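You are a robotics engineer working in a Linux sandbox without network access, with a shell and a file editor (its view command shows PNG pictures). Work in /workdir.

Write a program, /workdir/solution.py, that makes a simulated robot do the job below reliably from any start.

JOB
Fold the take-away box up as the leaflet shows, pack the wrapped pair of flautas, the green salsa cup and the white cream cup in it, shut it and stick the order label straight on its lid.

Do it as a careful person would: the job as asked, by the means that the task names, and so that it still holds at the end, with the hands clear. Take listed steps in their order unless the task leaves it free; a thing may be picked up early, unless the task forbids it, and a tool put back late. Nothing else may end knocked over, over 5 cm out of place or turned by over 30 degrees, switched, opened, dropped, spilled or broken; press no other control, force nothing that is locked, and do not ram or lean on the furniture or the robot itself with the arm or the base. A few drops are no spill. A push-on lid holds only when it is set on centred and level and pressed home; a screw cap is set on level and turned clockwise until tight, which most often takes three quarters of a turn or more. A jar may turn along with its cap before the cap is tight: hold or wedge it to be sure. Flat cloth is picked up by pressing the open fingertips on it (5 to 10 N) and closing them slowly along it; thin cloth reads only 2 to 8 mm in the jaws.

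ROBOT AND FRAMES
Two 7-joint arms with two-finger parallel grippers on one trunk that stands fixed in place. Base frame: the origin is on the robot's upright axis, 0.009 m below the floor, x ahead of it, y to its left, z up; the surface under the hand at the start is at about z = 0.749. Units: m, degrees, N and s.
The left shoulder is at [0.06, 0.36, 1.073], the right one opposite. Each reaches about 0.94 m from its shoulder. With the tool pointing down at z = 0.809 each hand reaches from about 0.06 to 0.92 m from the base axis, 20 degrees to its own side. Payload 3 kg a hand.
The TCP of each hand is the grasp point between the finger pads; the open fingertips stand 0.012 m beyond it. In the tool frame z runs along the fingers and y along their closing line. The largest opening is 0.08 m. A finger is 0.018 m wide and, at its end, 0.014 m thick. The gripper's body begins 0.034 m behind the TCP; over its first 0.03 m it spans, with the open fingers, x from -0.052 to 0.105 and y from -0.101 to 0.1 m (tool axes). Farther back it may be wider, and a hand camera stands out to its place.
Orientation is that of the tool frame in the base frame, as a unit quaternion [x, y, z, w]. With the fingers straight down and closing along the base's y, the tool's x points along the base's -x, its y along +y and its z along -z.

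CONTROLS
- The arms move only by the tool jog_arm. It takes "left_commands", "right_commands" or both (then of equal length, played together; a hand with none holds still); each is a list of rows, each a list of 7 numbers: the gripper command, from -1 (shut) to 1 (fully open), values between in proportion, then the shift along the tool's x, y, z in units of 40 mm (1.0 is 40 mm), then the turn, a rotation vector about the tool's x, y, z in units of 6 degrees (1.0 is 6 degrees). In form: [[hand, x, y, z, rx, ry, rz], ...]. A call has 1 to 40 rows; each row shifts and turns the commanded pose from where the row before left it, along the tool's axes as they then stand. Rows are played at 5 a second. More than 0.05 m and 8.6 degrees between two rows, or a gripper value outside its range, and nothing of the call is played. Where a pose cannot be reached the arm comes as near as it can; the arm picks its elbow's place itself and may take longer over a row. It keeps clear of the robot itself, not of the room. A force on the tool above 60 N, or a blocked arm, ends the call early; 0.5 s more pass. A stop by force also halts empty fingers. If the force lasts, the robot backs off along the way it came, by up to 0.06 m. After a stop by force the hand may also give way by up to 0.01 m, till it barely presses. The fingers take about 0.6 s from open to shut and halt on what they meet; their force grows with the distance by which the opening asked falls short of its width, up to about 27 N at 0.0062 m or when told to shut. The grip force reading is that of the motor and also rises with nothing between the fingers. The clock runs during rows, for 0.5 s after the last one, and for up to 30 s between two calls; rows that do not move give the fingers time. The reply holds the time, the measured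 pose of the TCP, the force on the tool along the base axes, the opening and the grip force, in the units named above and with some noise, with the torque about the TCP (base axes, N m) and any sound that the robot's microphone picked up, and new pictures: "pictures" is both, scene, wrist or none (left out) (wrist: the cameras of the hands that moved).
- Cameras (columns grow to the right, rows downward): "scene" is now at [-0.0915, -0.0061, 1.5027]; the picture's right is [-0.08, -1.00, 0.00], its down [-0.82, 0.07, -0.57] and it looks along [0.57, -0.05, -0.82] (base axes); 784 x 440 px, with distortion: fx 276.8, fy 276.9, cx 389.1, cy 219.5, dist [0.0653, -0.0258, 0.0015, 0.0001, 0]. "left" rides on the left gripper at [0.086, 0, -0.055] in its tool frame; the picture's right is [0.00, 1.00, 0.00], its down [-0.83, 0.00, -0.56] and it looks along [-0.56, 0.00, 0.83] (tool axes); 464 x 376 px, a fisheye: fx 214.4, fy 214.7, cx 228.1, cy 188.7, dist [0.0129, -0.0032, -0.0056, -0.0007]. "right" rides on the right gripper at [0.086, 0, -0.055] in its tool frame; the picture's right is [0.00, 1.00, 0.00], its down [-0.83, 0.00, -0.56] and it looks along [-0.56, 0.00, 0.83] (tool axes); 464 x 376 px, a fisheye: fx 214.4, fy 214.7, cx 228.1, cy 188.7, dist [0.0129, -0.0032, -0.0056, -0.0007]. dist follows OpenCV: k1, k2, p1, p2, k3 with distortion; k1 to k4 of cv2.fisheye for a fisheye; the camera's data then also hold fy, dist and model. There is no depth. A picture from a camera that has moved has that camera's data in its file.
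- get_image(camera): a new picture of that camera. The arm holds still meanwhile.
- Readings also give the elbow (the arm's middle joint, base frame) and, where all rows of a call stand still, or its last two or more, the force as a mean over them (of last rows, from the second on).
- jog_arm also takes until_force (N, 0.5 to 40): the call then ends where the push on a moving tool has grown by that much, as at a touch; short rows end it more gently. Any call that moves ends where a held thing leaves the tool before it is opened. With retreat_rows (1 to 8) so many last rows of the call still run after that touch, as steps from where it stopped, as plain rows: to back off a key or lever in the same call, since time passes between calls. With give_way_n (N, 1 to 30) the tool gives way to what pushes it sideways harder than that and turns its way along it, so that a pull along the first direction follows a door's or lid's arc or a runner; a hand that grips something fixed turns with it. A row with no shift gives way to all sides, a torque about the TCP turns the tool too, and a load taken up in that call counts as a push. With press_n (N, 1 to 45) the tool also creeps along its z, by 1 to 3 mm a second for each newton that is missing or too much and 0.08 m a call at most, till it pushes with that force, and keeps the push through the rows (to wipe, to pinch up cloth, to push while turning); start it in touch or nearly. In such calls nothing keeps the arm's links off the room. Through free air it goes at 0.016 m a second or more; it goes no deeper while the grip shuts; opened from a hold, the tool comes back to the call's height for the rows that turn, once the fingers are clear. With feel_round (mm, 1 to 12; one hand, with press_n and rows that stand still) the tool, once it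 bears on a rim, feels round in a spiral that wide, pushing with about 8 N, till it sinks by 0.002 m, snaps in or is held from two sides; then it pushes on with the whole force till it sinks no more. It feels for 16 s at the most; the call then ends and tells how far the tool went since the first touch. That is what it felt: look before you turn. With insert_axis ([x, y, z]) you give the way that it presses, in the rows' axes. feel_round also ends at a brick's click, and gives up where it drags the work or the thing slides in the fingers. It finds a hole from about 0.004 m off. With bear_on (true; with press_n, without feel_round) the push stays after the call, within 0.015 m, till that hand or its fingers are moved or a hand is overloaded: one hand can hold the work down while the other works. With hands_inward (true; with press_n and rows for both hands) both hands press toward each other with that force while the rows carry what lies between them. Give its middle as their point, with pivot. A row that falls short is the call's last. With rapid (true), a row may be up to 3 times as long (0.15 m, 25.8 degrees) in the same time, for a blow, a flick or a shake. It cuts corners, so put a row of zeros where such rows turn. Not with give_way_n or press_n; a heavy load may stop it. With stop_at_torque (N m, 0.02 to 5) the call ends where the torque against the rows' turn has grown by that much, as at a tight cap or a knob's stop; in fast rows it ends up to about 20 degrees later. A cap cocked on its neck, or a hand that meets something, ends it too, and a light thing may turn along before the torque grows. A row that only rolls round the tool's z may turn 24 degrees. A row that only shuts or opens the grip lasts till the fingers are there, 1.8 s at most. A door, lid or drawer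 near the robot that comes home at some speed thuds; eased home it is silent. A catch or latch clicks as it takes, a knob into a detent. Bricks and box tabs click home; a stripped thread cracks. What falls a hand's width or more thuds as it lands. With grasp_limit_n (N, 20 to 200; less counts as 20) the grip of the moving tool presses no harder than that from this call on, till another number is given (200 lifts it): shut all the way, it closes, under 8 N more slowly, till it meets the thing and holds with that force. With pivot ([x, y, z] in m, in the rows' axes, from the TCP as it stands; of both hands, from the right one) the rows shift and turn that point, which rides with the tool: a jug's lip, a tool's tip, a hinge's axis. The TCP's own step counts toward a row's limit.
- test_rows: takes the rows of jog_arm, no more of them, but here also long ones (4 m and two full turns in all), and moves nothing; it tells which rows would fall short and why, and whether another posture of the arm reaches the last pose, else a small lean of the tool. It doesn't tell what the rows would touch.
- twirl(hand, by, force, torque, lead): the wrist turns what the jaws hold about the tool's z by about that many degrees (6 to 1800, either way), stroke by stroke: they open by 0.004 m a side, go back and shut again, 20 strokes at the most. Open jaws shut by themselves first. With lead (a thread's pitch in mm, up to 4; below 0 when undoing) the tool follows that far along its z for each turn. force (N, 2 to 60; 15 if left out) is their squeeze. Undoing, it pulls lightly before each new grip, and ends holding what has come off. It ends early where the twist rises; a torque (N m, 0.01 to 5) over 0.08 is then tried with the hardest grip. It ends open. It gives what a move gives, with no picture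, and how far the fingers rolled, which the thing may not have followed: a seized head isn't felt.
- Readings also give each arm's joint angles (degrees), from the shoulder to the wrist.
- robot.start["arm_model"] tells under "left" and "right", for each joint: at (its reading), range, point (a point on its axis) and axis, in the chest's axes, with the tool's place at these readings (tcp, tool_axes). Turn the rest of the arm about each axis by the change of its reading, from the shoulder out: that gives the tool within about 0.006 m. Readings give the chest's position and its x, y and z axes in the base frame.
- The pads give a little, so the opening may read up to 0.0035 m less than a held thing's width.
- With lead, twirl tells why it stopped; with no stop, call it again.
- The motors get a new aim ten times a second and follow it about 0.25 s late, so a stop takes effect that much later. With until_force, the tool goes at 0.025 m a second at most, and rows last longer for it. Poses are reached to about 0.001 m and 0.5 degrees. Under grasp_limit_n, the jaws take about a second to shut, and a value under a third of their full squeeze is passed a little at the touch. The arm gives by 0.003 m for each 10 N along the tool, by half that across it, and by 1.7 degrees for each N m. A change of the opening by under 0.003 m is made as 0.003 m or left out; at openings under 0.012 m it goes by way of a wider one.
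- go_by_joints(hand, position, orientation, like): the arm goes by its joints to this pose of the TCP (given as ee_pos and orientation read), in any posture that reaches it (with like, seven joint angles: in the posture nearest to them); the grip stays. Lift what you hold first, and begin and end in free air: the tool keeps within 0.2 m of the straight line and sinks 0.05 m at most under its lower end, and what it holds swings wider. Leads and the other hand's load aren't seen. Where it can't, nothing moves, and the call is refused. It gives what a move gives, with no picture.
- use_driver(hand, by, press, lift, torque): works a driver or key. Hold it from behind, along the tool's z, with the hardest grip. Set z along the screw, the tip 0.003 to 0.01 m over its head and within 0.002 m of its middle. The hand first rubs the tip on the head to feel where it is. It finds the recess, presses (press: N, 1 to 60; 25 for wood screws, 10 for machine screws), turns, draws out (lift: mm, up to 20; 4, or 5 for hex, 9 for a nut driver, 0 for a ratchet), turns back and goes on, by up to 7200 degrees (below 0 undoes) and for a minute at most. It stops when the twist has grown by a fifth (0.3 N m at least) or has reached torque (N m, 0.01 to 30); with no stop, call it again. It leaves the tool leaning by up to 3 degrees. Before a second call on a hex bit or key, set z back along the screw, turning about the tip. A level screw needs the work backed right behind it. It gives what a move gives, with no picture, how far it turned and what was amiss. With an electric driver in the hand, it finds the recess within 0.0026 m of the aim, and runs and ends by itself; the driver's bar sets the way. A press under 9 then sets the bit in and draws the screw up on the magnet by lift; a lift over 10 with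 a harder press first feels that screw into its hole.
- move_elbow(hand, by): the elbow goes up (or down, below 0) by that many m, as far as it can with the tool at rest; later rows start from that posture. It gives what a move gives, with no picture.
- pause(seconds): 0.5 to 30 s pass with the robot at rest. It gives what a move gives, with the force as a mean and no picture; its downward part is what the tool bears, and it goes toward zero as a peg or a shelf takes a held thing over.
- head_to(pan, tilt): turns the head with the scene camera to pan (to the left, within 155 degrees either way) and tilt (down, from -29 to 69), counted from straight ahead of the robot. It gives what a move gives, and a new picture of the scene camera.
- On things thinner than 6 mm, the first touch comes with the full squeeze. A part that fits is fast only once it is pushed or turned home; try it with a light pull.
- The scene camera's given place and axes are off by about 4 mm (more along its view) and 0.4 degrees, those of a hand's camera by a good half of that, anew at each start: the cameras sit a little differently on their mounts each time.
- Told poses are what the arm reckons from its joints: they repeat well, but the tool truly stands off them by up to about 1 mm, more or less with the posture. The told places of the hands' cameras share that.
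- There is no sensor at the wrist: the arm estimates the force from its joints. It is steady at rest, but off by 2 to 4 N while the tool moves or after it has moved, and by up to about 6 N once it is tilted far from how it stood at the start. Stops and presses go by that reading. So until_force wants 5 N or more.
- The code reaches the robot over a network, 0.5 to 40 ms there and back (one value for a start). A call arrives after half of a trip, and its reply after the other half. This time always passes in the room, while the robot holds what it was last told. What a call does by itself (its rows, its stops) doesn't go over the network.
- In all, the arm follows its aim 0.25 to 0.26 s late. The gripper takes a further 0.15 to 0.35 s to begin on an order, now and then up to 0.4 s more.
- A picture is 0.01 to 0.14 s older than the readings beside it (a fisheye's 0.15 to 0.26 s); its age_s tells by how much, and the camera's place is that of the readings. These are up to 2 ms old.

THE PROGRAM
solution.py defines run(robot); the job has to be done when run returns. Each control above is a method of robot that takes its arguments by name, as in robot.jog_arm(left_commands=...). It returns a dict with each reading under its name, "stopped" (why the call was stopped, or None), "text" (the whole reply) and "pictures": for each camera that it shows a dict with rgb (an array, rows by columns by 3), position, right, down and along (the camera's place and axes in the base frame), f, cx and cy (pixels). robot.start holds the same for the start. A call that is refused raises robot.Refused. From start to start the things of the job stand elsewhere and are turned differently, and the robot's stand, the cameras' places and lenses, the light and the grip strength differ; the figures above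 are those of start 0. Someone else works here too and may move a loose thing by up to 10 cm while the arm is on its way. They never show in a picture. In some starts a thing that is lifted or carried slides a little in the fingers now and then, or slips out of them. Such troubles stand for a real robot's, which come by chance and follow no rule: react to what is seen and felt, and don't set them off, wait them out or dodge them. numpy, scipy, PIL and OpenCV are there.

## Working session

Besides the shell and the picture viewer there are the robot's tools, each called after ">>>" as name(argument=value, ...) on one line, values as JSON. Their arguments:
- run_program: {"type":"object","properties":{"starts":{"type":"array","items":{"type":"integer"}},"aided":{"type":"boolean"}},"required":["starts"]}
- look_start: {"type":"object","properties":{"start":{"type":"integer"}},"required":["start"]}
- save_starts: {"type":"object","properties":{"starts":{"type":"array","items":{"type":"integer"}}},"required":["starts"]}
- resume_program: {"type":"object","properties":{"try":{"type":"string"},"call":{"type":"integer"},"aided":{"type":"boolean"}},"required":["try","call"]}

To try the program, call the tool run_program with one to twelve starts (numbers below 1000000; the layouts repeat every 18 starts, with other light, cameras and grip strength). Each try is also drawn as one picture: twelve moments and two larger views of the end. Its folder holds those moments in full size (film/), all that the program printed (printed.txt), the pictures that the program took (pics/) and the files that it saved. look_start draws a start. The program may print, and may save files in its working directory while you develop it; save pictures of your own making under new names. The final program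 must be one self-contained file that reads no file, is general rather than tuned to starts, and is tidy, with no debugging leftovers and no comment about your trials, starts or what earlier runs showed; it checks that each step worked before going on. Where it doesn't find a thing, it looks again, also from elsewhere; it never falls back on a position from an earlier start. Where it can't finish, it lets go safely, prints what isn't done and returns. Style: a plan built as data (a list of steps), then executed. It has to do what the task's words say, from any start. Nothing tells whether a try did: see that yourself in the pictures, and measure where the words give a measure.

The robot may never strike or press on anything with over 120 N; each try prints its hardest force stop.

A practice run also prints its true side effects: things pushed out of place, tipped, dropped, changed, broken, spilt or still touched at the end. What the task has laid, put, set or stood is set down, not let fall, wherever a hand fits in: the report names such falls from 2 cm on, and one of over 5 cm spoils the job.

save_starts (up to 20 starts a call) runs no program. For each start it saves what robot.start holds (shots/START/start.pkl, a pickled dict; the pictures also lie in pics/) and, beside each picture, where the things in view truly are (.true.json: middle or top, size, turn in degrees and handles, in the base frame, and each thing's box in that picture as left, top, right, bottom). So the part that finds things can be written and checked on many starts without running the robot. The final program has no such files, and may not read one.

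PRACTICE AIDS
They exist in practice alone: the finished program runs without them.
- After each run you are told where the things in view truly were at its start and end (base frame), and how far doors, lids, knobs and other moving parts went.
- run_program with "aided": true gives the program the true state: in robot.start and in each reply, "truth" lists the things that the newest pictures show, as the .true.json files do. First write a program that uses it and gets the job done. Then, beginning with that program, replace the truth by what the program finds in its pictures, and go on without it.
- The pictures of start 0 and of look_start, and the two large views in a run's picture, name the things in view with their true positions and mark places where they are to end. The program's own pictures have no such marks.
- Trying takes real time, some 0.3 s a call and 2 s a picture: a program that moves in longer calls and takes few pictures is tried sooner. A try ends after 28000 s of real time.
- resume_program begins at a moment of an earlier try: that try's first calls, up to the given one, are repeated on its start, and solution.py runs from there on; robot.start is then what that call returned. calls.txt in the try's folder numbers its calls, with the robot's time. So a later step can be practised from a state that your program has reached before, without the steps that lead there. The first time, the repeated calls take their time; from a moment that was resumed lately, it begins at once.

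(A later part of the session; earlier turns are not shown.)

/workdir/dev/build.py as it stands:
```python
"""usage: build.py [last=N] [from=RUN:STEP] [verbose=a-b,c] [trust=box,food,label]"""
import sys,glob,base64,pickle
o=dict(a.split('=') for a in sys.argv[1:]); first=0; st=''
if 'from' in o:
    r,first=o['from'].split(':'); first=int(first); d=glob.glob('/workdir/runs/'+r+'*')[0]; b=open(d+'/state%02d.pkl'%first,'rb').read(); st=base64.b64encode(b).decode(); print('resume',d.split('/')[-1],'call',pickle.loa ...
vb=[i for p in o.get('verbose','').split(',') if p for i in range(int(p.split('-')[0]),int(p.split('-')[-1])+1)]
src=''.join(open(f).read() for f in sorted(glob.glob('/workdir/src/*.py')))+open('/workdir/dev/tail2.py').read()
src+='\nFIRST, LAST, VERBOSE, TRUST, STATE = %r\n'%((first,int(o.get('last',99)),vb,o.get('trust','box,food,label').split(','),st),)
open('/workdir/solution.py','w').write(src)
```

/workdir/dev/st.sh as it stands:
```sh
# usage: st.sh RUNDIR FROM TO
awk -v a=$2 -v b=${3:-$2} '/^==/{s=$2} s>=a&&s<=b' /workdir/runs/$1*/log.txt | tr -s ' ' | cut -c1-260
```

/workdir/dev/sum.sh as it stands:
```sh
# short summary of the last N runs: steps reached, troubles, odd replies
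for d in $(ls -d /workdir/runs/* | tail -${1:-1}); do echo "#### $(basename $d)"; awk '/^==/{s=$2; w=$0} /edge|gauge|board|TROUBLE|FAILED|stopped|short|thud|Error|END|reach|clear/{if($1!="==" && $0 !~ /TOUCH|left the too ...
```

```bash
cd /workdir && sed -n 240,460p src/g_job.py
```

```text
    def change_hands(self):
        left, right, grip = self.hand(LEFT), self.hand(RIGHT), HOLDS[LEFT][0]
        offset = (0, self.here(RIGHT).place[1] - grip.place[1], 0)
        right(grip.but(offset, opening=20), speed=60)
        right(grip.but(offset), wait=3)
        self.holds(RIGHT, 7, 12, 'the side wall')
        free = self.here(LEFT).but(opening=50)
        left(free, wait=2)
        left(free.but(back=70), free.but((0, -50, 20), back=70))
        self.eyes.box = self.roomy_place(self.work_x, OVER_BOARD, WALL_GRIP)
        right(grip, speed=60)
        self.arms.settle_arm(LEFT, self.eyes.box.aim(at_ear(-88, -145, 140, 35).on(LEFT)), [10, 0, 8, 155, 90, 30, 15])
        self.see_box([LEFT], 'lid')

    # ---- the lid

    def clamp(self, side):
        hand, grip = self.hand(side), round_side_wall(28)
        self.see_box(NAME, 'lid')
        hand(grip.but((0, -70, 100)), grip.but((0, 0, 60)))
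        hand(grip, speed=60)
        hand(grip.but(opening=0), wait=3)
        self.holds(side, 7, 12, 'the side wall')

    def unclamp(self, side):
        hand, free = self.hand(side), self.here(side).but(opening=26)
        hand(free, wait=3)
        hand(free.but((-3, 0, 60)), speed=120)
        hand(ASIDE)

    def fold_wing(self, side):
        hand = self.hand(side)
        hand(at_wing(40, -190, 140), at_wing(88, -160), speed=200)
        hand(at_wing(86, -127), speed=80)
        hand(*[at_wing(*spot) for spot in ((55, -123), (40, -109), (27, -90), (18, -75), (23, -61), (26, -57))],
             speed=50, wait=14)
        hand(at_wing(15, -80), at_wing(15, -150, 115), speed=100)
        hand(ASIDE)
        self.eyes.creases[f'{NAME[side]} wing'] = 82
        self.see_box([side], 'lid', f'{NAME[side]} wing')

    def fold_tuck(self):
        """Bends the tuck flap while it swings the lid back, out of the way of the packing hand."""
        hand, lid = self.hand(LEFT), self.eyes.creases['lid'] - 1
        hand(round_tuck(lid, 0, 50).but((0, -160, 50)), round_tuck(lid, 0, 50).but(back=50))
        hand(round_tuck(lid, 0, 50), speed=80)
        self.pinch(LEFT, round_tuck(lid, 0), 'the tuck flap')
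        hand(*[round_tuck(*pose) for pose in ((-15, 15), (-30, 35), (-45, 55), (-60, 75), (-75, 95), (-90, 112), (-102, 125))],
             speed=70, wait=14)
        hand(round_tuck(-88, 108), round_tuck(-74, 90), round_tuck(-60, 72), speed=80)
        hand(round_tuck(-60, 72, 30), wait=3)
        hand(round_tuck(-60, 72, 30).but(back=50), speed=100)
        hand(BESIDE_LID)
        self.eyes.creases.update(lid=-59, tuck=70)
        self.see_box([LEFT], 'lid', 'tuck')
        need(self.eyes.creases['lid'] < -45 and self.eyes.creases['tuck'] > 45, 'the lid does not stay back')

    def raise_lid(self):
        hand, start = self.hand(LEFT), self.eyes.creases['lid'] - 10
        hand(upright(60, -200, 230, 60, 20), behind_lid(start).but((12, 0, 120)))
        hand(behind_lid(start).but((12, 0, 0)), speed=100)
        hand(*map(behind_lid, np.linspace(start, 0, 6)), speed=80, wait=10)
        hand(behind_lid(-15), behind_lid(-30), behind_lid(-45), behind_lid(-45).but((0, 0, 80)), speed=120)
        hand(BESIDE_LID)
        self.eyes.creases['lid'] = -24
        self.see_box([LEFT], 'lid', 'tuck')

    def shut_lid(self):
        hand, lid, tuck = self.hand(LEFT), self.eyes.creases['lid'], self.eyes.creases['tuck']
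        above = on_tuck(lid, tuck, 51, 62, 13.5).but((14, 0, 16))
        hand(above.but((0, 0, 30)))
        hand(above, on_tuck(lid + 3, 90, 51, 62, 13.5), on_tuck(lid + 8, 112, 51, 62, 13.5), speed=60)
        hand(on_tuck(-8, 114, 39, 55), astride_lid_crease(-3, 112, 24, 39), speed=40, ease=True, wait=2)
        hand(astride_lid_crease(-3, 130, 30, 41), astride_lid_crease(-3, 144, 34, 43), speed=40, ease=True, wait=12)
        hand(astride_lid_crease(-3, 115, 34), speed=40, ease=True)
        self.unclamp(RIGHT)
        hand(*[astride_lid_crease(lid, 110, min(76, 36 + 0.8 * lid)) for lid in (12, 22, 34, 45, 55, 61, 67)],
             speed=35, ease=True)
        hand(on_lid(70, 74, -4, 80), on_lid(74, 72, 14, 80), on_lid(79, 70, 24, 80), on_lid(85, 70, 24, 80),
             on_lid(91, 70, 24, 80), speed=25, wait=2)
        hand(on_lid(91, 70, 24, 80).but((0, 0, 40)), speed=40)
        hand(BESIDE_LID)
        self.eyes.creases.update({'lid': 90, 'tuck': 90, 'back': 90, 'left wing': 90, 'right wing': 90})
        self.see_box(NAME, 'lid')

    # ---- the food

    def see_food(self, name, reach=60):
        frame = self.eyes.find_food(self.eyes.look('left'), name, self.eyes.food[name].origin, reach)
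        need(frame, f'the {name} is not to be seen')
        moved, self.eyes.food[name] = frame.gap(self.eyes.food[name]), frame
        return moved

    def grip_yaw(self, name):
        food = self.eyes.food
        if name == FLAUTAS:
            return wrap(food[name].yaw + 60, 180) - 60
        others = np.array([frame.origin for other, frame in food.items() if other != name])

        def room(yaw):
            fingers = Frame(*food[name].origin, yaw).to_base([(0, -50, 0), (0, 50, 0)])
            return min(np.linalg.norm(fingers[:, None] - others, axis=2).min(), 65) - abs(yaw + 30) / 20

        return max(range(-120, 61, 10), key=room)

    def pick(self, name):
        eyes, hand = self.eyes, self.hand(LEFT)
        self.arms.move({LEFT: [looking_at(LEFT, eyes.food[name].origin, eyes.box.origin[2] + 190)]})
        views = eyes.look('left')
        for other, frame in eyes.food.items():
            if frame.gap(eyes.box) > 150:
                eyes.food[other] = eyes.find_food(views, other, frame.origin, 190) or frame
        opening, height, heights = (70, 8, [110, 40]) if name == FLAUTAS else (80, 15, [110, 40])
        for _ in range(8):
            spot = Frame(*eyes.food[name].origin, self.grip_yaw(name))
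            self.move({LEFT: [upright(0, 0, heights[0], opening)]}, spot, speed=140)
            moved = self.see_food(name, 130)
            heights = heights[1:] if moved < 4 or heights[0] > 50 and moved < 20 else heights
            if not heights:
                break
        grip = self.hand(LEFT, Frame(*eyes.food[name].origin, spot.yaw))
        need(not grip(upright(0, 0, height, opening), speed=25, until_force=8), f'a finger landed on something near the {name}')
        grip(upright(0, 0, height, 0), wait=5, grasp_limit_n=20)
        grip(upright(0, 0, 105, 0), speed=120)
        self.holds(LEFT, 40, 64, 'the ' + name)

    def pack_flautas(self):
        def held(u, z, opening=0, v=0):
            return Aim((u, v, z), rz(90) @ rx(-8), opening)

        hand = self.hand(LEFT)
        self.pick(FLAUTAS)
        hand(held(-30, 125, v=-170), held(-20, 120), speed=150)
        self.holds(LEFT, 40, 64, 'the flautas')
        hand(held(0, 72), held(0, 38), speed=60)
        hand(held(0, 26), speed=20)
        hand(held(0, 26, 58), wait=4)
        hand(held(-4, 80, 58), upright(-40, 0, 90, 80, 90), speed=80)
        self.eyes.food[FLAUTAS] = Frame(*self.eyes.box.to_base((0, 0, CARD)), 90)
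        self.see_food(FLAUTAS)
        v = -self.eyes.box.from_base(self.eyes.food[FLAUTAS].origin)[1]
        hand(upright(-90, v, 76, 80, 90), upright(-90, v, 30, 80, 90), speed=70)
        hand(upright(-90, v, 20, 80, 90), upright(-46, v, 20, 80, 90), speed=30)
        hand(upright(-56, v, 20, 80, 90), upright(-56, v, 100, 80, 90), speed=80)
        self.see_food(FLAUTAS)
        hand(upright(-56, -200, 150, 80, 90))

    def pack_cup(self, name, v):
        hand = self.hand(LEFT)
        self.pick(name)
        width = self.arms.width(LEFT) + 2.5
        hand(upright(-30, -200, 112, 0), upright(-24, v, 105, 0), speed=150)
        self.holds(LEFT, 40, 64, 'the ' + name)
        hand(upright(-24, v, 32, 0), speed=60)
        hand(upright(-24, v, 22, 0), speed=20)
        hand(upright(-24, v, 22, width + 5), wait=4)
        hand(upright(-24, v, 40, width + 5), speed=50)
        if name == SALSA:
            hand(upright(-24, -26, 40, 13), speed=60, wait=2)
            hand(upright(-24, -26, 22, 13), upright(-24, 61 - width, 22, 13), speed=35)
            hand(upright(-24, -10, 22, 13), upright(-24, -10, 50, 13), speed=60)
        hand(self.here(LEFT).but((0, 0, 60)), upright(-24, 0, 115, 80), speed=100)
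        self.eyes.food[name] = Frame(*self.eyes.box.to_base((-24, -v, CARD)), 0)
        self.see_food(name)
        hand(upright(-30, -200, 150, 80))

    # ---- the label

    def take_label(self):
        eyes = self.eyes
        self.arms.move({RIGHT: [looking_at(RIGHT, eyes.label.origin, eyes.label.origin[2] + 110)]})
        views = eyes.look('right')
        found = eyes.find_label(views, eyes.label.origin, 130)
        found = found and eyes.fit_label(views, found)
        need(found, 'the label is not to be seen')
        eyes.label, hand, corner = found, self.hand(RIGHT, found), round_label((-48, -26, 0), 32, opening=40)
        hand(Aim((-80, -50, 35), rx(30), 40), corner.but((-5, -30, 0)), speed=150)
        hand(corner, speed=50)
        hand(corner.but(opening=0), wait=6)
        hand(corner.but((52, 0, 112), opening=0), speed=40)

    def lay_label(self):
        def held(v, z, roll=0, opening=0):
            return round_label((-44, v, z), 0, roll, opening)

        def pin(z):
            return Aim((42, 12, z), rx(20) @ rz(90), 0, (9, 0, 0))

        left, right = self.hand(LEFT), self.hand(RIGHT)
        self.move({RIGHT: [round_label((0, -240, 190), 15), held(-60, 185)], LEFT: [upright(0, -40, 190, 80, 90)]}, speed=120)
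        right(held(-60, 118), speed=50)
        self.eyes.look('left')
        right(held(-60, 110), held(-60, 110, 6), held(-60, 110, 12), held(-60, 110, 18), speed=30)
        left(pin(95), speed=120)
        left(pin(70), speed=40)
        left(pin(63), speed=15, wait=3)
        right(held(-60, 110, 18, 24), wait=4)
        right(held(-95, 110, 18, 24), speed=30)
        right(held(-160, 150, 18, 24), ASIDE, speed=150)
        left(pin(70), speed=10)
        left(upright(0, -40, 150, 80, 90), speed=120)
        self.see_box(NAME, 'lid')

    def press_label(self):
        eyes, hand = self.eyes, self.hand(LEFT)
        label = eyes.fit_label(eyes.look('left'), Frame(*eyes.box.to_base((0, -40, LID_TOP)), eyes.box.yaw))
        need(label, 'the label is not on the lid')
        u0, v0, _ = eyes.box.from_base(label.origin)
        for opening, places in ((0, (47, 28, 9, -9, -28, -47)), (36, (-47, -28, -9, 9, 28, 47, -35))):
            hand(upright(u0 + places[0], -v0, 90, opening), speed=150)
            for u in places:
                hand(upright(u0 + u, -v0, 76, opening), speed=80)
                hand(upright(u0 + u, -v0, 61 + u / 40, opening), speed=20, wait=1)
                hand(upright(u0 + u, -v0, 76, opening), speed=20)
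        hand(upright(0, -40, 150, 80, 90), speed=120)
        self.see_box(NAME, 'lid')
```

```bash
cd /workdir && python dev/build.py && tail -2 solution.py
```

```text
FIRST, LAST, VERBOSE, TRUST, STATE = (0, 99, [], ['box', 'food', 'label'], '')
```

>>> run_program(starts=[14,2,0,13], aided=true)

```text
start 14: the program ran to its end; ended at 196 s after 120 calls; force stops 1, the hardest at 63 N; side effects: order box right side is still touched; order box right inner is still touched; order box left inner is still touched; picture: runs/069_start14/film.png
truly, at the start (base frame, m): take-away box middle [0.506, -0.002, 0.741], turned -96.0 degrees; wrapped pair of flautas middle [0.502, 0.328, 0.76], turned -78.0 degrees; take-away box inside top [0.509, -0.003, 0.743], turned -96.0 degrees; green salsa cup middle [0.4, 0.346, 0.76], turned -78.0 degrees; white cream cup middle [0.415, 0.272, 0.76], turned -78.0 degrees; order label middle [0.583, -0.401, 0.815], turned -75.0 degrees; take-away box right wall top middle [0.487, -0.166, 0.741], turned to 0.0 degrees (shut 90.0, open 0.0); take-away box right outer wall middle [0.491, -0.131, 0.741], turned to 0.0 degrees (shut 90.0, open 0.0); take-away box right inner wall middle [0.483, -0.2, 0.741], turned to 0.0 degrees (shut 90.0, open 0.0); take-away box left inner wall middle [0.528, 0.196, 0.741], turned to 0.0 degrees (shut 90.0, open 0.0); pink prep board middle [0.447, 0.317, 0.743], turned -78.0 degrees; take-away box right back ear middle [0.583, -0.134, 0.741], turned to 0.0 degrees (shut 90.0, open 0.0); take-away box left wall top middle [0.524, 0.162, 0.741], turned to 0.0 degrees (shut 90.0, open 0.0); take-away box left outer wall middle [0.52, 0.127, 0.741], turned to 0.0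 degrees (shut 90.0, open 0.0); take-away box right front ear middle [0.401, -0.113, 0.741], turned to -0.0 degrees (shut 90.0, open 0.0); take-away box left front ear middle [0.428, 0.13, 0.741], turned to -0.0 degrees (shut 90.0, open 0.0)
truly, at the end (base frame, m): take-away box middle [0.451, -0.065, 0.741], turned -91.0 degrees; wrapped pair of flautas middle [0.502, 0.328, 0.76], turned -78.0 degrees; take-away box inside top [0.455, -0.065, 0.743], turned -91.0 degrees; green salsa cup middle [0.4, 0.346, 0.76], turned -78.0 degrees; white cream cup middle [0.415, 0.272, 0.76], turned -78.0 degrees; order label middle [0.583, -0.401, 0.815], turned -75.0 degrees; take-away box right front ear middle [0.415, -0.16, 0.772], turned to 89.7 degrees (shut 90.0, open 0.0); take-away box right inner wall middle [0.45, -0.157, 0.773], turned to 89.8 degrees (shut 90.0, open 0.0); take-away box right outer wall middle [0.45, -0.163, 0.773], turned to 90.2 degrees (shut 90.0, open 0.0); take-away box left inner wall middle [0.452, 0.057, 0.789], turned to 3.7 degrees (shut 90.0, open 0.0); take-away box right wall top middle [0.45, -0.16, 0.804], turned to 90.7 degrees (shut 90.0, open 0.0); take-away box left front ear middle [0.417, 0.034, 0.772], turned to 83.0 degrees (shut 90.0, open 0.0); take-away box left back ear middle [0.486, 0.033, 0.772], turned to 83.0 degrees (shut 90.0, open 0.0); take-away box left outer wall middle [0.452, 0.062, 0.755], turned to 26.8 degrees (shut 90.0, open 0.0); take-away box left wall top middle [0.452, 0.087, 0.772], turned to 119.1 degrees (shut 90.0, open 0.0); take-away box left lid wing middle [0.516, 0.045, 0.865], turned to -1.4 degrees (shut 90.0, open 0.0)
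truly, parts that move: take-away box right wall top turns from 90 (shut) to 0 (open) degrees: 0 at the start, 0 to 99.2 on the way, 90.7 at the end; take-away box right outer wall turns from 90 (shut) to 0 (open) degrees: 0 at the start, 0 to 91.1 on the way, 90.2 at the end; take-away box right inner wall turns from 90 (shut) to 0 (open) degrees: 0 at the start, 0 to 106 on the way, 89.8 at the end; take-away box left inner wall turns from 90 (shut) to 0 (open) degrees: 0 at the start, -0.8 to 9.3 on the way, 3.7 at the end; take-away box right back ear turns from 90 (shut) to 0 (open) degrees: 0 at the start, 0 to 129.7 on the way, 89.7 at the end; take-away box left wall top turns from 90 (shut) to 0 (open) degrees: 0 at the start, 0 to 121.6 on the way, 119.1 at the end; take-away box left outer wall turns from 90 (shut) to 0 (open) degrees: 0 at the start, -0.4 to 90.4 on the way, 26.8 at the end; take-away box right front ear turns from 90 (shut) to 0 (open) degrees: -0 at the start, -0 to 144.9 on the way, 89.7 at the end

start 2: the program ran to its end; ended at 75 s after 53 calls; force stops 0; side effects: order box front is still touched; picture: runs/069_start2/film.png
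truly, at the start (base frame, m): take-away box middle [0.484, -0.249, 0.751], turned -120.0 degrees; wrapped pair of flautas middle [0.453, 0.158, 0.77], turned 64.0 degrees; take-away box inside top [0.487, -0.251, 0.753], turned -120.0 degrees; green salsa cup middle [0.526, 0.074, 0.769], turned 64.0 degrees; white cream cup middle [0.563, 0.151, 0.769], turned 64.0 degrees; order label middle [0.526, -0.589, 0.825], turned -68.0 degrees; take-away box right wall top middle [0.4, -0.391, 0.751], turned to 0.0 degrees (shut 90.0, open 0.0); take-away box right back ear middle [0.501, -0.401, 0.751], turned to 0.0 degrees (shut 90.0, open 0.0); take-away box right outer wall middle [0.418, -0.361, 0.751], turned to 0.0 degrees (shut 90.0, open 0.0); take-away box right inner wall middle [0.383, -0.42, 0.751], turned to 0.0 degrees (shut 90.0, open 0.0); take-away box right lid wing middle [0.588, -0.438, 0.751], turned to 0.0 degrees (shut 90.0, open 0.0); label feeder middle [0.55, -0.579, 0.787], turned -68.0 degrees; take-away box right front ear middle [0.343, -0.308, 0.751], turned to -0.0 degrees (shut 90.0, open 0.0); take-away box back wall middle [0.564, -0.296, 0.751], turned to -0.0 degrees (shut 90.0, open 0.0); take-away box lid middle [0.643, -0.342, 0.751], turned to 0.0 degrees (shut 90.0, open 0.0); take-away box front wall middle [0.404, -0.202, 0.751], turned to 0.0 degrees (shut 90.0, open 0.0)
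truly, at the end (base frame, m): take-away box middle [0.317, -0.195, 0.81], turned -93.0 degrees; wrapped pair of flautas middle [0.453, 0.158, 0.77], turned 64.0 degrees; take-away box inside top [0.313, -0.195, 0.809], turned -93.0 degrees; green salsa cup middle [0.526, 0.074, 0.769], turned 64.0 degrees; white cream cup middle [0.563, 0.151, 0.769], turned 64.0 degrees; order label middle [0.526, -0.589, 0.825], turned -68.0 degrees; take-away box left front ear middle [0.393, -0.078, 0.787], turned to 1.1 degrees (shut 90.0, open 0.0); take-away box front wall middle [0.386, -0.196, 0.82], turned to -88.7 degrees (shut 90.0, open 0.0); take-away box left outer wall middle [0.324, -0.069, 0.777], turned to -2.4 degrees (shut 90.0, open 0.0); take-away box lid middle [0.348, -0.206, 0.774], turned to 61.6 degrees (shut 90.0, open 0.0); take-away box tuck flap middle [0.436, -0.21, 0.775], turned to 1.2 degrees (shut 90.0, open 0.0); take-away box left wall top middle [0.327, -0.035, 0.769], turned to -6.4 degrees (shut 90.0, open 0.0); take-away box back wall middle [0.274, -0.195, 0.801], turned to 136.1 degrees (shut 90.0, open 0.0); take-away box left inner wall middle [0.331, -0.001, 0.768], turned to -5.9 degrees (shut 90.0, open 0.0); take-away box right front ear middle [0.38, -0.314, 0.851], turned to 1.0 degrees (shut 90.0, open 0.0); take-away box right inner wall middle [0.307, -0.387, 0.861], turned to 0.0 degrees (shut 90.0, open 0.0)
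truly, parts that move: take-away box right wall top turns from 90 (shut) to 0 (open) degrees: 0 at the start, 0 to 0 on the way, 0 at the end; take-away box right back ear turns from 90 (shut) to 0 (open) degrees: 0 at the start, 0 to 0 on the way, 0 at the end; take-away box right outer wall turns from 90 (shut) to 0 (open) degrees: 0 at the start, 0 to 0.7 on the way, 0.1 at the end; take-away box right inner wall turns from 90 (shut) to 0 (open) degrees: 0 at the start, 0 to 0 on the way, 0 at the end; take-away box right lid wing turns from 90 (shut) to 0 (open) degrees: 0 at the start, 0 to 0.1 on the way, 0.1 at the end; take-away box right front ear turns from 90 (shut) to 0 (open) degrees: -0 at the start, -0 to 1 on the way, 1 at the end; take-away box back wall turns from 90 (shut) to 0 (open) degrees: -0 at the start, -0 to 138.6 on the way, 136.1 at the end; take-away box lid turns from 90 (shut) to 0 (open) degrees: 0 at the start, 0 to 68.7 on the way, 61.6 at the end

start 0: the program ran to its end; ended at 192 s after 120 calls; force stops 1, the hardest at 61 N; side effects: order box right side is still touched; order box right inner is still touched; order box left inner is still touched; picture: runs/069_start0/film.png
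truly, at the start (base frame, m): take-away box middle [0.387, -0.082, 0.75], turned -80.0 degrees; wrapped pair of flautas middle [0.486, 0.282, 0.77], turned -81.0 degrees; take-away box inside top [0.391, -0.081, 0.752], turned -80.0 degrees; green salsa cup middle [0.379, 0.308, 0.769], turned -81.0 degrees; white cream cup middle [0.393, 0.223, 0.769], turned -81.0 degrees; order label middle [0.407, -0.47, 0.824], turned -85.0 degrees; pink prep board middle [0.428, 0.272, 0.753], turned -81.0 degrees; take-away box right back ear middle [0.498, -0.187, 0.75], turned to 0.0 degrees (shut 90.0, open 0.0); take-away box right outer wall middle [0.409, -0.21, 0.75], turned to 0.0 degrees (shut 90.0, open 0.0); take-away box right wall top middle [0.415, -0.244, 0.75], turned to 0.0 degrees (shut 90.0, open 0.0); take-away box right lid wing middle [0.588, -0.159, 0.75], turned to 0.0 degrees (shut 90.0, open 0.0); take-away box back wall middle [0.478, -0.066, 0.75], turned to -0.0 degrees (shut 90.0, open 0.0); take-away box right inner wall middle [0.42, -0.278, 0.75], turned to 0.0 degrees (shut 90.0, open 0.0); striped tortilla cloth middle [0.624, 0.428, 0.767], its own corners [[0.728, 0.387, 0.753], [0.68, 0.469, 0.755], [0.574, 0.402, 0.756], [0.661, 0.422, 0.771]], 19% lying open; take-away box lid middle [0.568, -0.051, 0.75], turned to -0.0 degrees (shut 90.0, open 0.0); take-away box right front ear middle [0.317, -0.218, 0.75], turned to -0.0 degrees (shut 90.0, open 0.0)
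truly, at the end (base frame, m): take-away box middle [0.418, -0.119, 0.75], turned -91.0 degrees; wrapped pair of flautas middle [0.486, 0.282, 0.77], turned -81.0 degrees; take-away box inside top [0.422, -0.12, 0.752], turned -91.0 degrees; green salsa cup middle [0.379, 0.308, 0.769], turned -81.0 degrees; white cream cup middle [0.393, 0.223, 0.769], turned -81.0 degrees; order label middle [0.407, -0.47, 0.824], turned -85.0 degrees; take-away box right front ear middle [0.382, -0.214, 0.781], turned to 89.7 degrees (shut 90.0, open 0.0); take-away box right inner wall middle [0.417, -0.211, 0.782], turned to 90.2 degrees (shut 90.0, open 0.0); take-away box right outer wall middle [0.417, -0.218, 0.782], turned to 90.1 degrees (shut 90.0, open 0.0); take-away box left inner wall middle [0.42, -0.002, 0.802], turned to 3.1 degrees (shut 90.0, open 0.0); take-away box right wall top middle [0.417, -0.214, 0.813], turned to 90.2 degrees (shut 90.0, open 0.0); take-away box left front ear middle [0.385, -0.021, 0.781], turned to 84.6 degrees (shut 90.0, open 0.0); take-away box left wall top middle [0.42, 0.028, 0.786], turned to 116.8 degrees (shut 90.0, open 0.0); take-away box left back ear middle [0.454, -0.022, 0.781], turned to 84.5 degrees (shut 90.0, open 0.0); take-away box left outer wall middle [0.42, 0.005, 0.767], turned to 33.2 degrees (shut 90.0, open 0.0); take-away box left lid wing middle [0.486, -0.01, 0.874], turned to -1.4 degrees (shut 90.0, open 0.0)
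truly, parts that move: take-away box right back ear turns from 90 (shut) to 0 (open) degrees: 0 at the start, 0 to 130.6 on the way, 89.7 at the end; take-away box right outer wall turns from 90 (shut) to 0 (open) degrees: 0 at the start, 0 to 90.8 on the way, 90.1 at the end; take-away box right wall top turns from 90 (shut) to 0 (open) degrees: 0 at the start, 0 to 97.7 on the way, 90.2 at the end; take-away box right lid wing turns from 90 (shut) to 0 (open) degrees: 0 at the start, 0 to 0.2 on the way, 0.2 at the end; take-away box back wall turns from 90 (shut) to 0 (open) degrees: -0 at the start, -0 to 89.7 on the way, 88.6 at the end; take-away box right inner wall turns from 90 (shut) to 0 (open) degrees: 0 at the start, 0 to 108.9 on the way, 90.2 at the end; take-away box lid turns from 90 (shut) to 0 (open) degrees: -0 at the start, -1.3 to 0.4 on the way, -1.3 at the end; take-away box right front ear turns from 90 (shut) to 0 (open) degrees: -0 at the start, -0 to 141.9 on the way, 89.7 at the end

start 13: the program ran to its end; ended at 80 s after 53 calls; force stops 0; side effects: order box front is still touched; picture: runs/069_start13/film.png
truly, at the start (base frame, m): take-away box middle [0.533, 0.114, 0.746], turned -134.0 degrees; wrapped pair of flautas middle [0.5, 0.517, 0.765], turned -22.0 degrees; take-away box inside top [0.536, 0.111, 0.748], turned -134.0 degrees; green salsa cup middle [0.428, 0.447, 0.765], turned -22.0 degrees; white cream cup middle [0.502, 0.417, 0.765], turned -22.0 degrees; order label middle [0.533, -0.37, 0.82], turned -63.0 degrees; take-away box right back ear middle [0.515, -0.038, 0.746], turned to 0.0 degrees (shut 90.0, open 0.0); take-away box right outer wall middle [0.443, 0.02, 0.746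], turned to 0.0 degrees (shut 90.0, open 0.0); take-away box back wall middle [0.6, 0.05, 0.746], turned to -0.0 degrees (shut 90.0, open 0.0); take-away box right wall top middle [0.419, -0.006, 0.746], turned to 0.0 degrees (shut 90.0, open 0.0); take-away box right lid wing middle [0.591, -0.094, 0.746], turned to 0.0 degrees (shut 90.0, open 0.0); pink prep board middle [0.48, 0.468, 0.749], turned -22.0 degrees; take-away box right inner wall middle [0.396, -0.03, 0.746], turned to 0.0 degrees (shut 90.0, open 0.0); take-away box lid middle [0.666, -0.013, 0.746], turned to 0.0 degrees (shut 90.0, open 0.0); take-away box right front ear middle [0.382, 0.088, 0.746], turned to -0.0 degrees (shut 90.0, open 0.0); take-away box front wall middle [0.466, 0.178, 0.746], turned to 0.0 degrees (shut 90.0, open 0.0)
truly, at the end (base frame, m): take-away box middle [0.466, 0.055, 0.746], turned -90.0 degrees; wrapped pair of flautas middle [0.5, 0.517, 0.765], turned -22.0 degrees; take-away box inside top [0.47, 0.055, 0.748], turned -90.0 degrees; green salsa cup middle [0.428, 0.447, 0.765], turned -22.0 degrees; white cream cup middle [0.502, 0.417, 0.765], turned -22.0 degrees; order label middle [0.533, -0.37, 0.82], turned -63.0 degrees; take-away box left front ear middle [0.4, 0.177, 0.776], turned to -0.2 degrees (shut 90.0, open 0.0); take-away box front wall middle [0.4, 0.055, 0.777], turned to 81.6 degrees (shut 90.0, open 0.0); take-away box left outer wall middle [0.466, 0.185, 0.747], turned to 0.5 degrees (shut 90.0, open 0.0); take-away box left wall top middle [0.466, 0.22, 0.747], turned to 0.3 degrees (shut 90.0, open 0.0); take-away box left inner wall middle [0.465, 0.254, 0.748], turned to 0.2 degrees (shut 90.0, open 0.0); take-away box left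 back ear middle [0.542, 0.178, 0.773], turned to 0.3 degrees (shut 90.0, open 0.0); take-away box back wall middle [0.543, 0.056, 0.774], turned to 60.9 degrees (shut 90.0, open 0.0); take-away box right front ear middle [0.401, -0.067, 0.776], turned to 0.0 degrees (shut 90.0, open 0.0); take-away box right inner wall middle [0.467, -0.144, 0.747], turned to 0.0 degrees (shut 90.0, open 0.0); take-away box right wall top middle [0.467, -0.11, 0.747], turned to 0.0 degrees (shut 90.0, open 0.0)
truly, parts that move: take-away box right back ear turns from 90 (shut) to 0 (open) degrees: 0 at the start, 0 to 0 on the way, 0 at the end; take-away box right outer wall turns from 90 (shut) to 0 (open) degrees: 0 at the start, 0 to 1 on the way, 0.7 at the end; take-away box back wall turns from 90 (shut) to 0 (open) degrees: -0 at the start, -0 to 60.9 on the way, 60.9 at the end; take-away box right wall top turns from 90 (shut) to 0 (open) degrees: 0 at the start, 0 to 0 on the way, 0 at the end; take-away box right lid wing turns from 90 (shut) to 0 (open) degrees: 0 at the start, 0 to 0.1 on the way, 0.1 at the end; take-away box right inner wall turns from 90 (shut) to 0 (open) degrees: 0 at the start, 0 to 0 on the way, 0 at the end; take-away box lid turns from 90 (shut) to 0 (open) degrees: 0 at the start, 0 to 0.4 on the way, 0.4 at the end; take-away box right front ear turns from 90 (shut) to 0 (open) degrees: -0 at the start, -0 to -0 on the way, 0 at the end
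```

```bash
cd /workdir; dev/sum.sh 4; dev/st.sh 069_start14 11 13; dev/st.sh 069_start2 2 3; dev/st.sh 069_start13 2 4
```

```text
#### 069_start0
0:    gauge [388.5 -80.4 751.8   9.6] err [ 1.5  1.6  2.8 -0.4] [-1.4  0.1 -1.3  0.  -0.  -0.1] [ 1.4 -0.1  1.5 -0.2 -0.   0.1]
0:    board [401 275 760] err [ 8.1 55.7 57.6  7.1]
0:    gauge [387.9 -81.7 749.6   9.6] err [ 0.9  0.3  0.6 -0.4] [ 0.1  0.3 -1.4  0.1 -0.1  0. ] [ 0.1  0.   1.7 -0.1  0.  -0. ]
0:    board [396 269 758] err [ 2.4 64.3 66.1  0.6]
0:    edge [222.  -50.  749.6] -3.0
1:    gauge [387.9 -81.6 749.3   9.6] err [ 0.9  0.4  0.3 -0.4] [ 0.1  0.1 -1.1  0.1 -0.1  0. ] [ 0.  -0.   2.  -0.1  0.   0. ]
12:  t191 L[-9 100 37] d[2 9 22] w45.5 F[0 -0 8] stopped in row 3 (left hand): the force on the tool passed its limit at 61 N (the readings are from after the stop); the commanded pose is now the measured one 
12: TROUBLE stopped in row 3 (left hand): the force on the tool passed its limit at 61 N (the readings are from after the stop); the commanded pose is now the measured one
== 12 stand the left side @113
   look 11 left right box[2 -3 1] y-1 t0 BW=90 LBE=84 LFE=85 LIW=3 LOW=33 LWT=117
#### 069_start13
0:    gauge [532.5 111.8 743.3 -43.7] err [-0.5 -2.2 -1.7  0.3] [-1.2 -0.8 -0.6 -0.  -0.2  0. ] [ 1.2  0.8  0.6 -0.2 -0.1 -0.1]
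0:    board [478 450 751] err [14.6 10.9 50.  46.6]
0:    gauge [532.7 113.8 741.9 -43.7] err [-0.3 -0.2 -3.1  0.3] [ 2.  -1.  -1.  -0.1 -0.1  0.3] [ 2.1  1.3  1.4 -0.  -0.  -0.1]
0:    board [480 469 750] err [2.8 2.6 1.8 0.9]
0:    edge [351.  -50.  741.9] 1.0
1:    gauge [532.6 113.9 745.4 -43.7] err [-0.4 -0.1  0.4  0.3] [ 2.3  0.5 -3.8 -0.1 -0.2  0.3] [ 2.2  3.  -1.3 -0.1 -0.  -0.1]
4: TROUBLE the left hand does not hold the front wall
== 4 hold the front wall @45
   look 7 left right box[7 3 1] y-0 t0 BW=61 FW=82
#### 069_start14
0:    gauge [506.9  -3.5 739.7  -6.5] err [ 0.9 -1.5 -0.3 -0.5] [-1.2  0.2  1.1 -0.   0.1 -0.1] [ 1.2 -0.1 -1.3 -0.1 -0.1  0. ]
0:    board [423 313 748] err [ 5.   7.6 54.2 56.8]
0:    gauge [505.8  -2.  739.2  -6.5] err [-0.2 -0.  -0.8 -0.5] [ 3.  -0.6  1.1 -0.1 -0.  -0. ] [ 0.4 -0.1 -2.4 -0.   0.1 -0. ]
0:    board [448 318 747] err [3.6 3.4 1.1 0.9]
0:    edge [333.  -50.  739.2] 4.5
1:    gauge [505.7  -2.1 739.8  -6.5] err [-0.3 -0.1 -0.2 -0.5] [ 3.3 -0.2  0.5 -0.1 -0.  -0. ] [ 0.4  0.2 -2.9  0.   0.1 -0. ]
12:  t195 L[-9 100 37] d[3 9 20] w46.0 F[2 2 8] stopped in row 3 (left hand): the force on the tool passed its limit at 63 N (the readings are from after the stop); the commanded pose is now the measured one 
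12: TROUBLE stopped in row 3 (left hand): the force on the tool passed its limit at 63 N (the readings are from after the stop); the commanded pose is now the measured one
== 12 stand the left side @113
   look 11 left right box[3 -4 1] y-1 t0 BW=91 LBE=83 LFE=83 LIW=4 LOW=27 LWT=119
#### 069_start2
0:    gauge [ 483.6 -248.8  748.   -30.4] err [-0.4  0.2 -2.  -0.4] [-1.2 -0.2  0.2 -0.2 -0.1 -0. ] [ 1.2  0.2 -0.1 -0.2 -0.1 -0.1]
0:    board [480 144 756] 
0:    gauge [ 483.2 -249.3  748.2  -30.6] err [-0.8 -0.3 -1.8 -0.6] [ 1.  -0.1  0.7 -0.3 -0.4  0.1] [-0.   0.  -1.  -0.2 -0.   0. ]
0:    board [506 132 756] err [3.3 3.6 3.3 3. ]
0:    edge [339.  -50.  748.2] -4.5
1:    gauge [ 483.2 -249.3  749.7  -30.6] err [-0.8 -0.3 -0.3 -0.6] [ 1.1  0.6 -0.5 -0.4 -0.4  0.1] [-0.1  0.7 -2.2 -0.2 -0.   0. ]
3:    SIGHT FAILED the box does not look as it should
4: TROUBLE the left hand does not hold the front wall
== 4 hold the front wall @45
   look 7 left right box[-133 13 60] y-3 t157 BW=136 FW=-89 L=62 LBE=-3 LIW=-6 LLW=15 LOW=-2 LWT=-6
== 11 raise the left side @105
 t175 R[-30 -103 27] w9.5 g55 
 t176 L[-9 237 74] w45.8 
 t179 L[-5 165 112] w46.0 
 t180 L[-5 165 112] w8.1 
 t181 L[-5 165 71] w8.1 R[-30 -95 27] w9.5 g55 
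 t184 L[-5 98 99] w7.9 
 t185 L[-9 100 100] w46.2 
 t188 L[-9 60 82] w46.0 F[5 3 5] 
== 12 stand the left side @113
 t190 L[-9 62 84] w19.6 F[5 -1 6] 
 t192 L[-9 108 72] w19.8 F[3 -0 6] 
 t193 L[-9 103 50] d[1 6 9] w45.1 F[-2 13 33] 
 t195 L[-9 100 37] d[3 9 20] w46.0 F[2 2 8] stopped in row 3 (left hand): the force on the tool passed its limit at 63 N (the readings are from after the stop); the commanded pose is now the measured one 
TROUBLE stopped in row 3 (left hand): the force on the tool passed its limit at 63 N (the readings are from after the stop); the commanded pose is now the measured one
 look 11 left right box[3 -4 1] y-1 t0 BW=91 LBE=83 LFE=83 LIW=4 LOW=27 LWT=119
== 2 take the front wall @29
 t35 R[95 -38 13] w80.1 L[-130 75 31] w80.1 
 t36 R[95 -38 -4] d[2 -0 7] w79.8 F[-4 -1 18] 
 t38 L[-123 75 1] w80.1 
 t41 L[-76 75 125] w80.1 
 t42 L[-34 75 133] w80.1 
 t44 L[-34 75 133] w4.8 
 t45 L[-34 75 133] w2.8 
 t47 R[155 -238 163] w80.1 
== 3 bend the back and front walls up @37
 t49 L[-101 75 174] w2.8 
 t50 L[-64 75 167] w2.8 
 t56 L[45 75 121] d[-1 -0 3] w2.8 
 t58 L[-106 75 162] d[-2 -2 2] w2.8 F[-3 7 14] 
 t62 L[-62 75 45] d[2 -1 2] w2.8 F[0 5 15] 
 t64 L[-62 75 45] d[0 -2 2] w2.8 F[-3 -0 12] R[-20 -205 170] w80.1 
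 look 6 right box[-117 -0 32] y0 t153 BW=138 FW=-116 L=69 LBE=-6 LOW=-2
 SIGHT FAILED the box does not look as it should
 box [450 -208 0] moved 0 BW 60/138
== 2 take the front wall @29
 t38 R[95 -38 13] w79.9 L[-130 75 31] w79.9 
 t39 R[95 -38 -4] d[0 1 7] w79.9 F[-5 -4 18] 
 t40 L[-123 75 1] w79.9 
 t43 L[-76 75 125] d[-3 1 1] w79.9 
 t44 L[-34 75 133] w79.9 
 t46 L[-34 75 133] w3.8 
 t48 L[-34 75 133] w3.0 
 t50 R[155 -238 163] w79.9 
== 3 bend the back and front walls up @37
 t52 L[6 75 174] w3.0 
 t53 L[43 75 167] w3.0 
 t59 L[152 75 121] d[2 1 4] w3.0 F[1 -3 8] 
 t61 L[1 75 162] w3.0 
 t64 L[-62 75 45] w3.0 
 t66 L[-62 75 45] w3.0 R[-20 -205 170] w79.9 
 look 6 right box[1 1 3] y0 t1 BW=61 FW=88
 box [459 52 0] moved 2 err [ 1. -1. 0.2] BW 60/61
== 4 hold the front wall @45
 t68 L[-63 76 39] w8.9 g3 
 t71 L[-62 80 42] d[-0 -1 2] w8.9 g4 F[-0 -3 6] 
 t73 L[-62 80 42] w5.7 g4 F[-2 -2 6] 
 t79 L[-62 80 42] w5.7 g5 F[-2 -2 6] 
TROUBLE the left hand does not hold the front wall
 look 7 left right box[7 3 1] y-0 t0 BW=61 FW=82
```

```bash
cd /workdir && ls runs | tail -14; cat runs/068*/log.txt | head -40; cat runs/068*/printed.txt | head -40; dev/st.sh 066 9 13; for s in 14 0 13 2; do echo $s; dev/st.sh 067_start$s 12 13; done
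```

```text
060_start14
061_start14
064_start14
065_start14
066_start14
067_start0
067_start13
067_start14
067_start2
068_start2
069_start0
069_start13
069_start14
069_start2
0.009
0 71.5 0.009 3.8 ["left joints allow a turn about the tool's z of: [220.0, -220.0]"]
['stopped', 'text', 't', 'left_ee_pos', 'left_orientation', 'left_force', 'left_mean force', 'left_moment', 'left_gripper_width', 'left_grasp_force', 'left_joint angles', 'left_elbow', 'right_ee_pos', 'right_orientation', 'right_force', 'right_mean force', 'right_moment', 'right_gripper_width', 'right_grasp_force', 'right_joint angles', 'right_elbow', "left joints allow a turn about the tool's z of", 'chest position', 'chest axes', 'head pan, tilt', 'pictures']
0 72.3 0.009 3.8 ["left joints allow a turn about the tool's z of: [220.0, -220.0]"]
0.5 77.8 0.009 3.6 ["left joints allow a turn about the tool's z of: [220.0, -220.0]"]
4 79.3 0.0053 6.1 ["left joints allow a turn about the tool's z of: [220.0, -220.0]"]
0 80.2 0.0028 30.3 ["left joints allow a turn about the tool's z of: [220.0, -220.0]"]
8 81.6 0.009 3.1 ["left joints allow a turn about the tool's z of: [220.0, -220.0]"]
0 87.1 0.009 3.3 ["left joints allow a turn about the tool's z of: [220.0, -220.0]"]
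13 88.7 0.0134 1.2 ["left joints allow a turn about the tool's z of: [220.0, -220.0]"]
0 94.2 0.0034 11.0 ["left joints allow a turn about the tool's z of: [220.0, -220.0]"]
8 95.6 0.0078 2.7 ["left joints allow a turn about the tool's z of: [220.0, -220.0]"]
1 97.1 0.0028 20.8 ["left joints allow a turn about the tool's z of: [220.0, -220.0]"]
0 97.9 0.0028 21.7 ["left joints allow a turn about the tool's z of: [220.0, -220.0]"]
== 9 change hands @97
 t141 R[-20 -95 26] w20.5 
 t143 R[-20 -95 26] w9.2 g55 
 t145 L[-62 75 37] d[1 0 2] w49.9 
 t147 L[-62 157 119] w49.9 
 t147 R[-20 -95 26] w9.2 g55 
 look 0 left box[1 -1 1] y0 t0 BW=88 RIW=95 RWT=86
 box [449 -38 0] moved 3 err [-1. 3.7 0. ] L -4/-0
== 10 fold the left ears @105
 t155 L[-88 135 90] w0.0 
 t156 L[-88 135 38] w0.0 
 t158 L[-28 80 38] w0.0 
 t160 L[108 165 45] w79.9 
 t161 L[108 136 36] w79.9 
 t162 L[36 108 38] w79.9 
 t164 L[25 106 38] w49.9 F[5 2 3] 
 t167 L[25 68 33] w49.7 
 t169 L[25 135 38] w49.9 
 t172 L[-40 215 170] w79.9 
 look 1 left box[0 0 1] y0 t0 BW=88 RIW=95 RWT=86
 box [451 -39 -0] moved 3 err [ 1. 2.9 -0.4] BW 88/88 LFE 75/nan LBE 76/nan
== 11 raise the left side @117
 t174 R[-21 -101 27] w9.2 g55 
 t176 L[-9 237 74] w46.0 
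 t178 L[-5 165 112] w46.0 
 t180 L[-5 165 112] w8.1 
 t181 L[-5 165 71] w8.1 R[-21 -94 26] w9.5 g55 
 t184 L[-5 98 99] w8.1 
 t185 L[-9 100 100] w46.2 
 t188 L[-9 60 82] w46.0 F[3 4 6] 
 t192 L[0 180 130] w80.1 
== 12 stand the left side @126
 t194 L[-16 160 42] w46.0 
 t197 L[-18 101 50] w46.0 
 t200 L[-9 100 36] w46.2 F[6 2 7] 
 t201 R[-21 -94 26] w36.3 
 t204 R[-40 -215 170] w79.4 
 t205 L[-9 100 38] w46.2 
== 13 lock the left side @132
 t207 L[-9 100 26] w29.3 :: box[-0 -2 1] y0 t0 BW=88 FW=88 LIW=54 LWT=99 RWT=85
 t208 L[-9 100 25] w22.9 g9 :: box[-1 -2 1] y0 t0 BW=88 FW=88 LIW=61 LWT=98 RWT=85
 t210 L[-9 100 25] w17.6 g18 :: box[-1 0 1] y0 t0 BW=88 FW=88 LIW=87 LWT=80 RWT=85
 t212 L[-9 100 25] w9.2 g21 :: box[-1 0 1] y0 t0 BW=88 FW=88 LIW=108 LWT=72 RWT=85
 t212 L[-9 100 25] w9.2 g21 :: box[-0 -1 9] y0 t5 BW=88 FW=88 LIW=108 LWT=72 RWT=85
 t213 L[-9 100 25] w9.2 g21 :: box[-1 -2 18] y0 t10 BW=88 FW=88 LIW=108 LWT=72 RWT=85
 t214 L[-9 100 25] w9.2 g22 :: box[-1 -1 10] y0 t5 BW=88 FW=88 LIW=108 LWT=73 RWT=85
 t215 L[-9 100 25] w9.2 g21 F[-1 -1 5] :: box[-1 0 1] y0 t0 BW=88 FW=88 LIW=107 LWT=73 RWT=85
 t216 L[-9 100 25] w12.3 :: box[-1 0 1] y0 t0 BW=88 FW=88 LIW=102 LWT=77 RWT=85
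 t217 L[-9 100 20] w12.3 heard: click, click :: box[-1 0 1] y0 t0 BW=89 LIW=98 LWT=81 RWT=85
 t219 L[-9 100 13] d[1 -1 6] w13.0 g3 F[-5 3 18] :: box[-1 0 1] y0 t0 BW=89 LIW=92 LWT=88 RWT=85
 t220 L[-9 105 26] w19.8 :: box[-1 0 1] y0 t0 BW=89 LWT=88 RWT=85
14
== 12 stand the left side @113
 t189 L[-9 180 62] w46.4 
 t192 L[-9 100 37] d[2 6 32] w46.2 F[3 2 10] stopped in row 13 (left hand): the force on the tool passed its limit at 79 N (the readings are from after the stop); the commanded pose is now the measured one 
TROUBLE stopped in row 13 (left hand): the force on the tool passed its limit at 79 N (the readings are from after the stop); the commanded pose is now the measured one
 look 11 left right box[2 -4 1] y-1 t0 BW=89 LBE=88 LFE=88 LIW=-11 LOW=78 LWT=46
0
13
== 12 stand the left side @118
 t204 L[-9 180 62] d[1 5 -1] w45.9 
 t207 L[-9 100 37] d[3 21 11] w46.2 F[-4 31 42] 
 t209 R[-19 -97 26] d[1 -5 -0] w39.2 g6 F[1 -15 2] 
 t211 R[-20 -205 170] w79.7 
 t212 L[-9 100 38] d[0 5 -1] w45.6 
== 13 lock the left side @123
 t215 L[-9 100 25] d[3 3 15] w28.1 F[-6 5 40] 
 t216 L[-9 100 25] d[1 4 -0] w16.7 
 t218 L[-9 100 25] d[1 5 -1] w8.4 
 t219 L[-9 95 25] d[1 5 -1] w12.4 
 t221 L[-9 95 11] d[2 3 12] w12.4 F[-9 1 33] 
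 t223 L[-9 104 25] d[0 5 -1] w24.3 
 t224 L[-9 100 25] d[0 5 -1] w16.2 
 t226 L[-9 100 25] d[1 6 -1] w8.4 
 t228 L[-9 95 25] d[1 6 -1] w12.4 
 t230 L[-9 95 11] d[1 4 12] w12.4 F[-11 4 32] 
 t231 L[-9 104 25] d[1 5 -1] w24.3 
 t232 L[-9 100 25] d[1 5 -1] w16.5 
 t234 L[-9 100 25] d[1 5 -1] w8.6 
 t235 L[-9 95 25] d[1 5 -1] w12.7 
 t238 L[-9 95 11] d[1 4 11] w12.7 F[-10 4 31] 
 t239 L[-9 104 25] d[1 5 -1] w23.8 
TROUBLE the left tabs did not click in
 look 11 left right box[-4 -65 1] y0 t0 BW=89 LBE=77 LFE=78 LIW=-5 LWT=86 RWT=87
2cat: 'runs/068*/log.txt': No such file or directory
```

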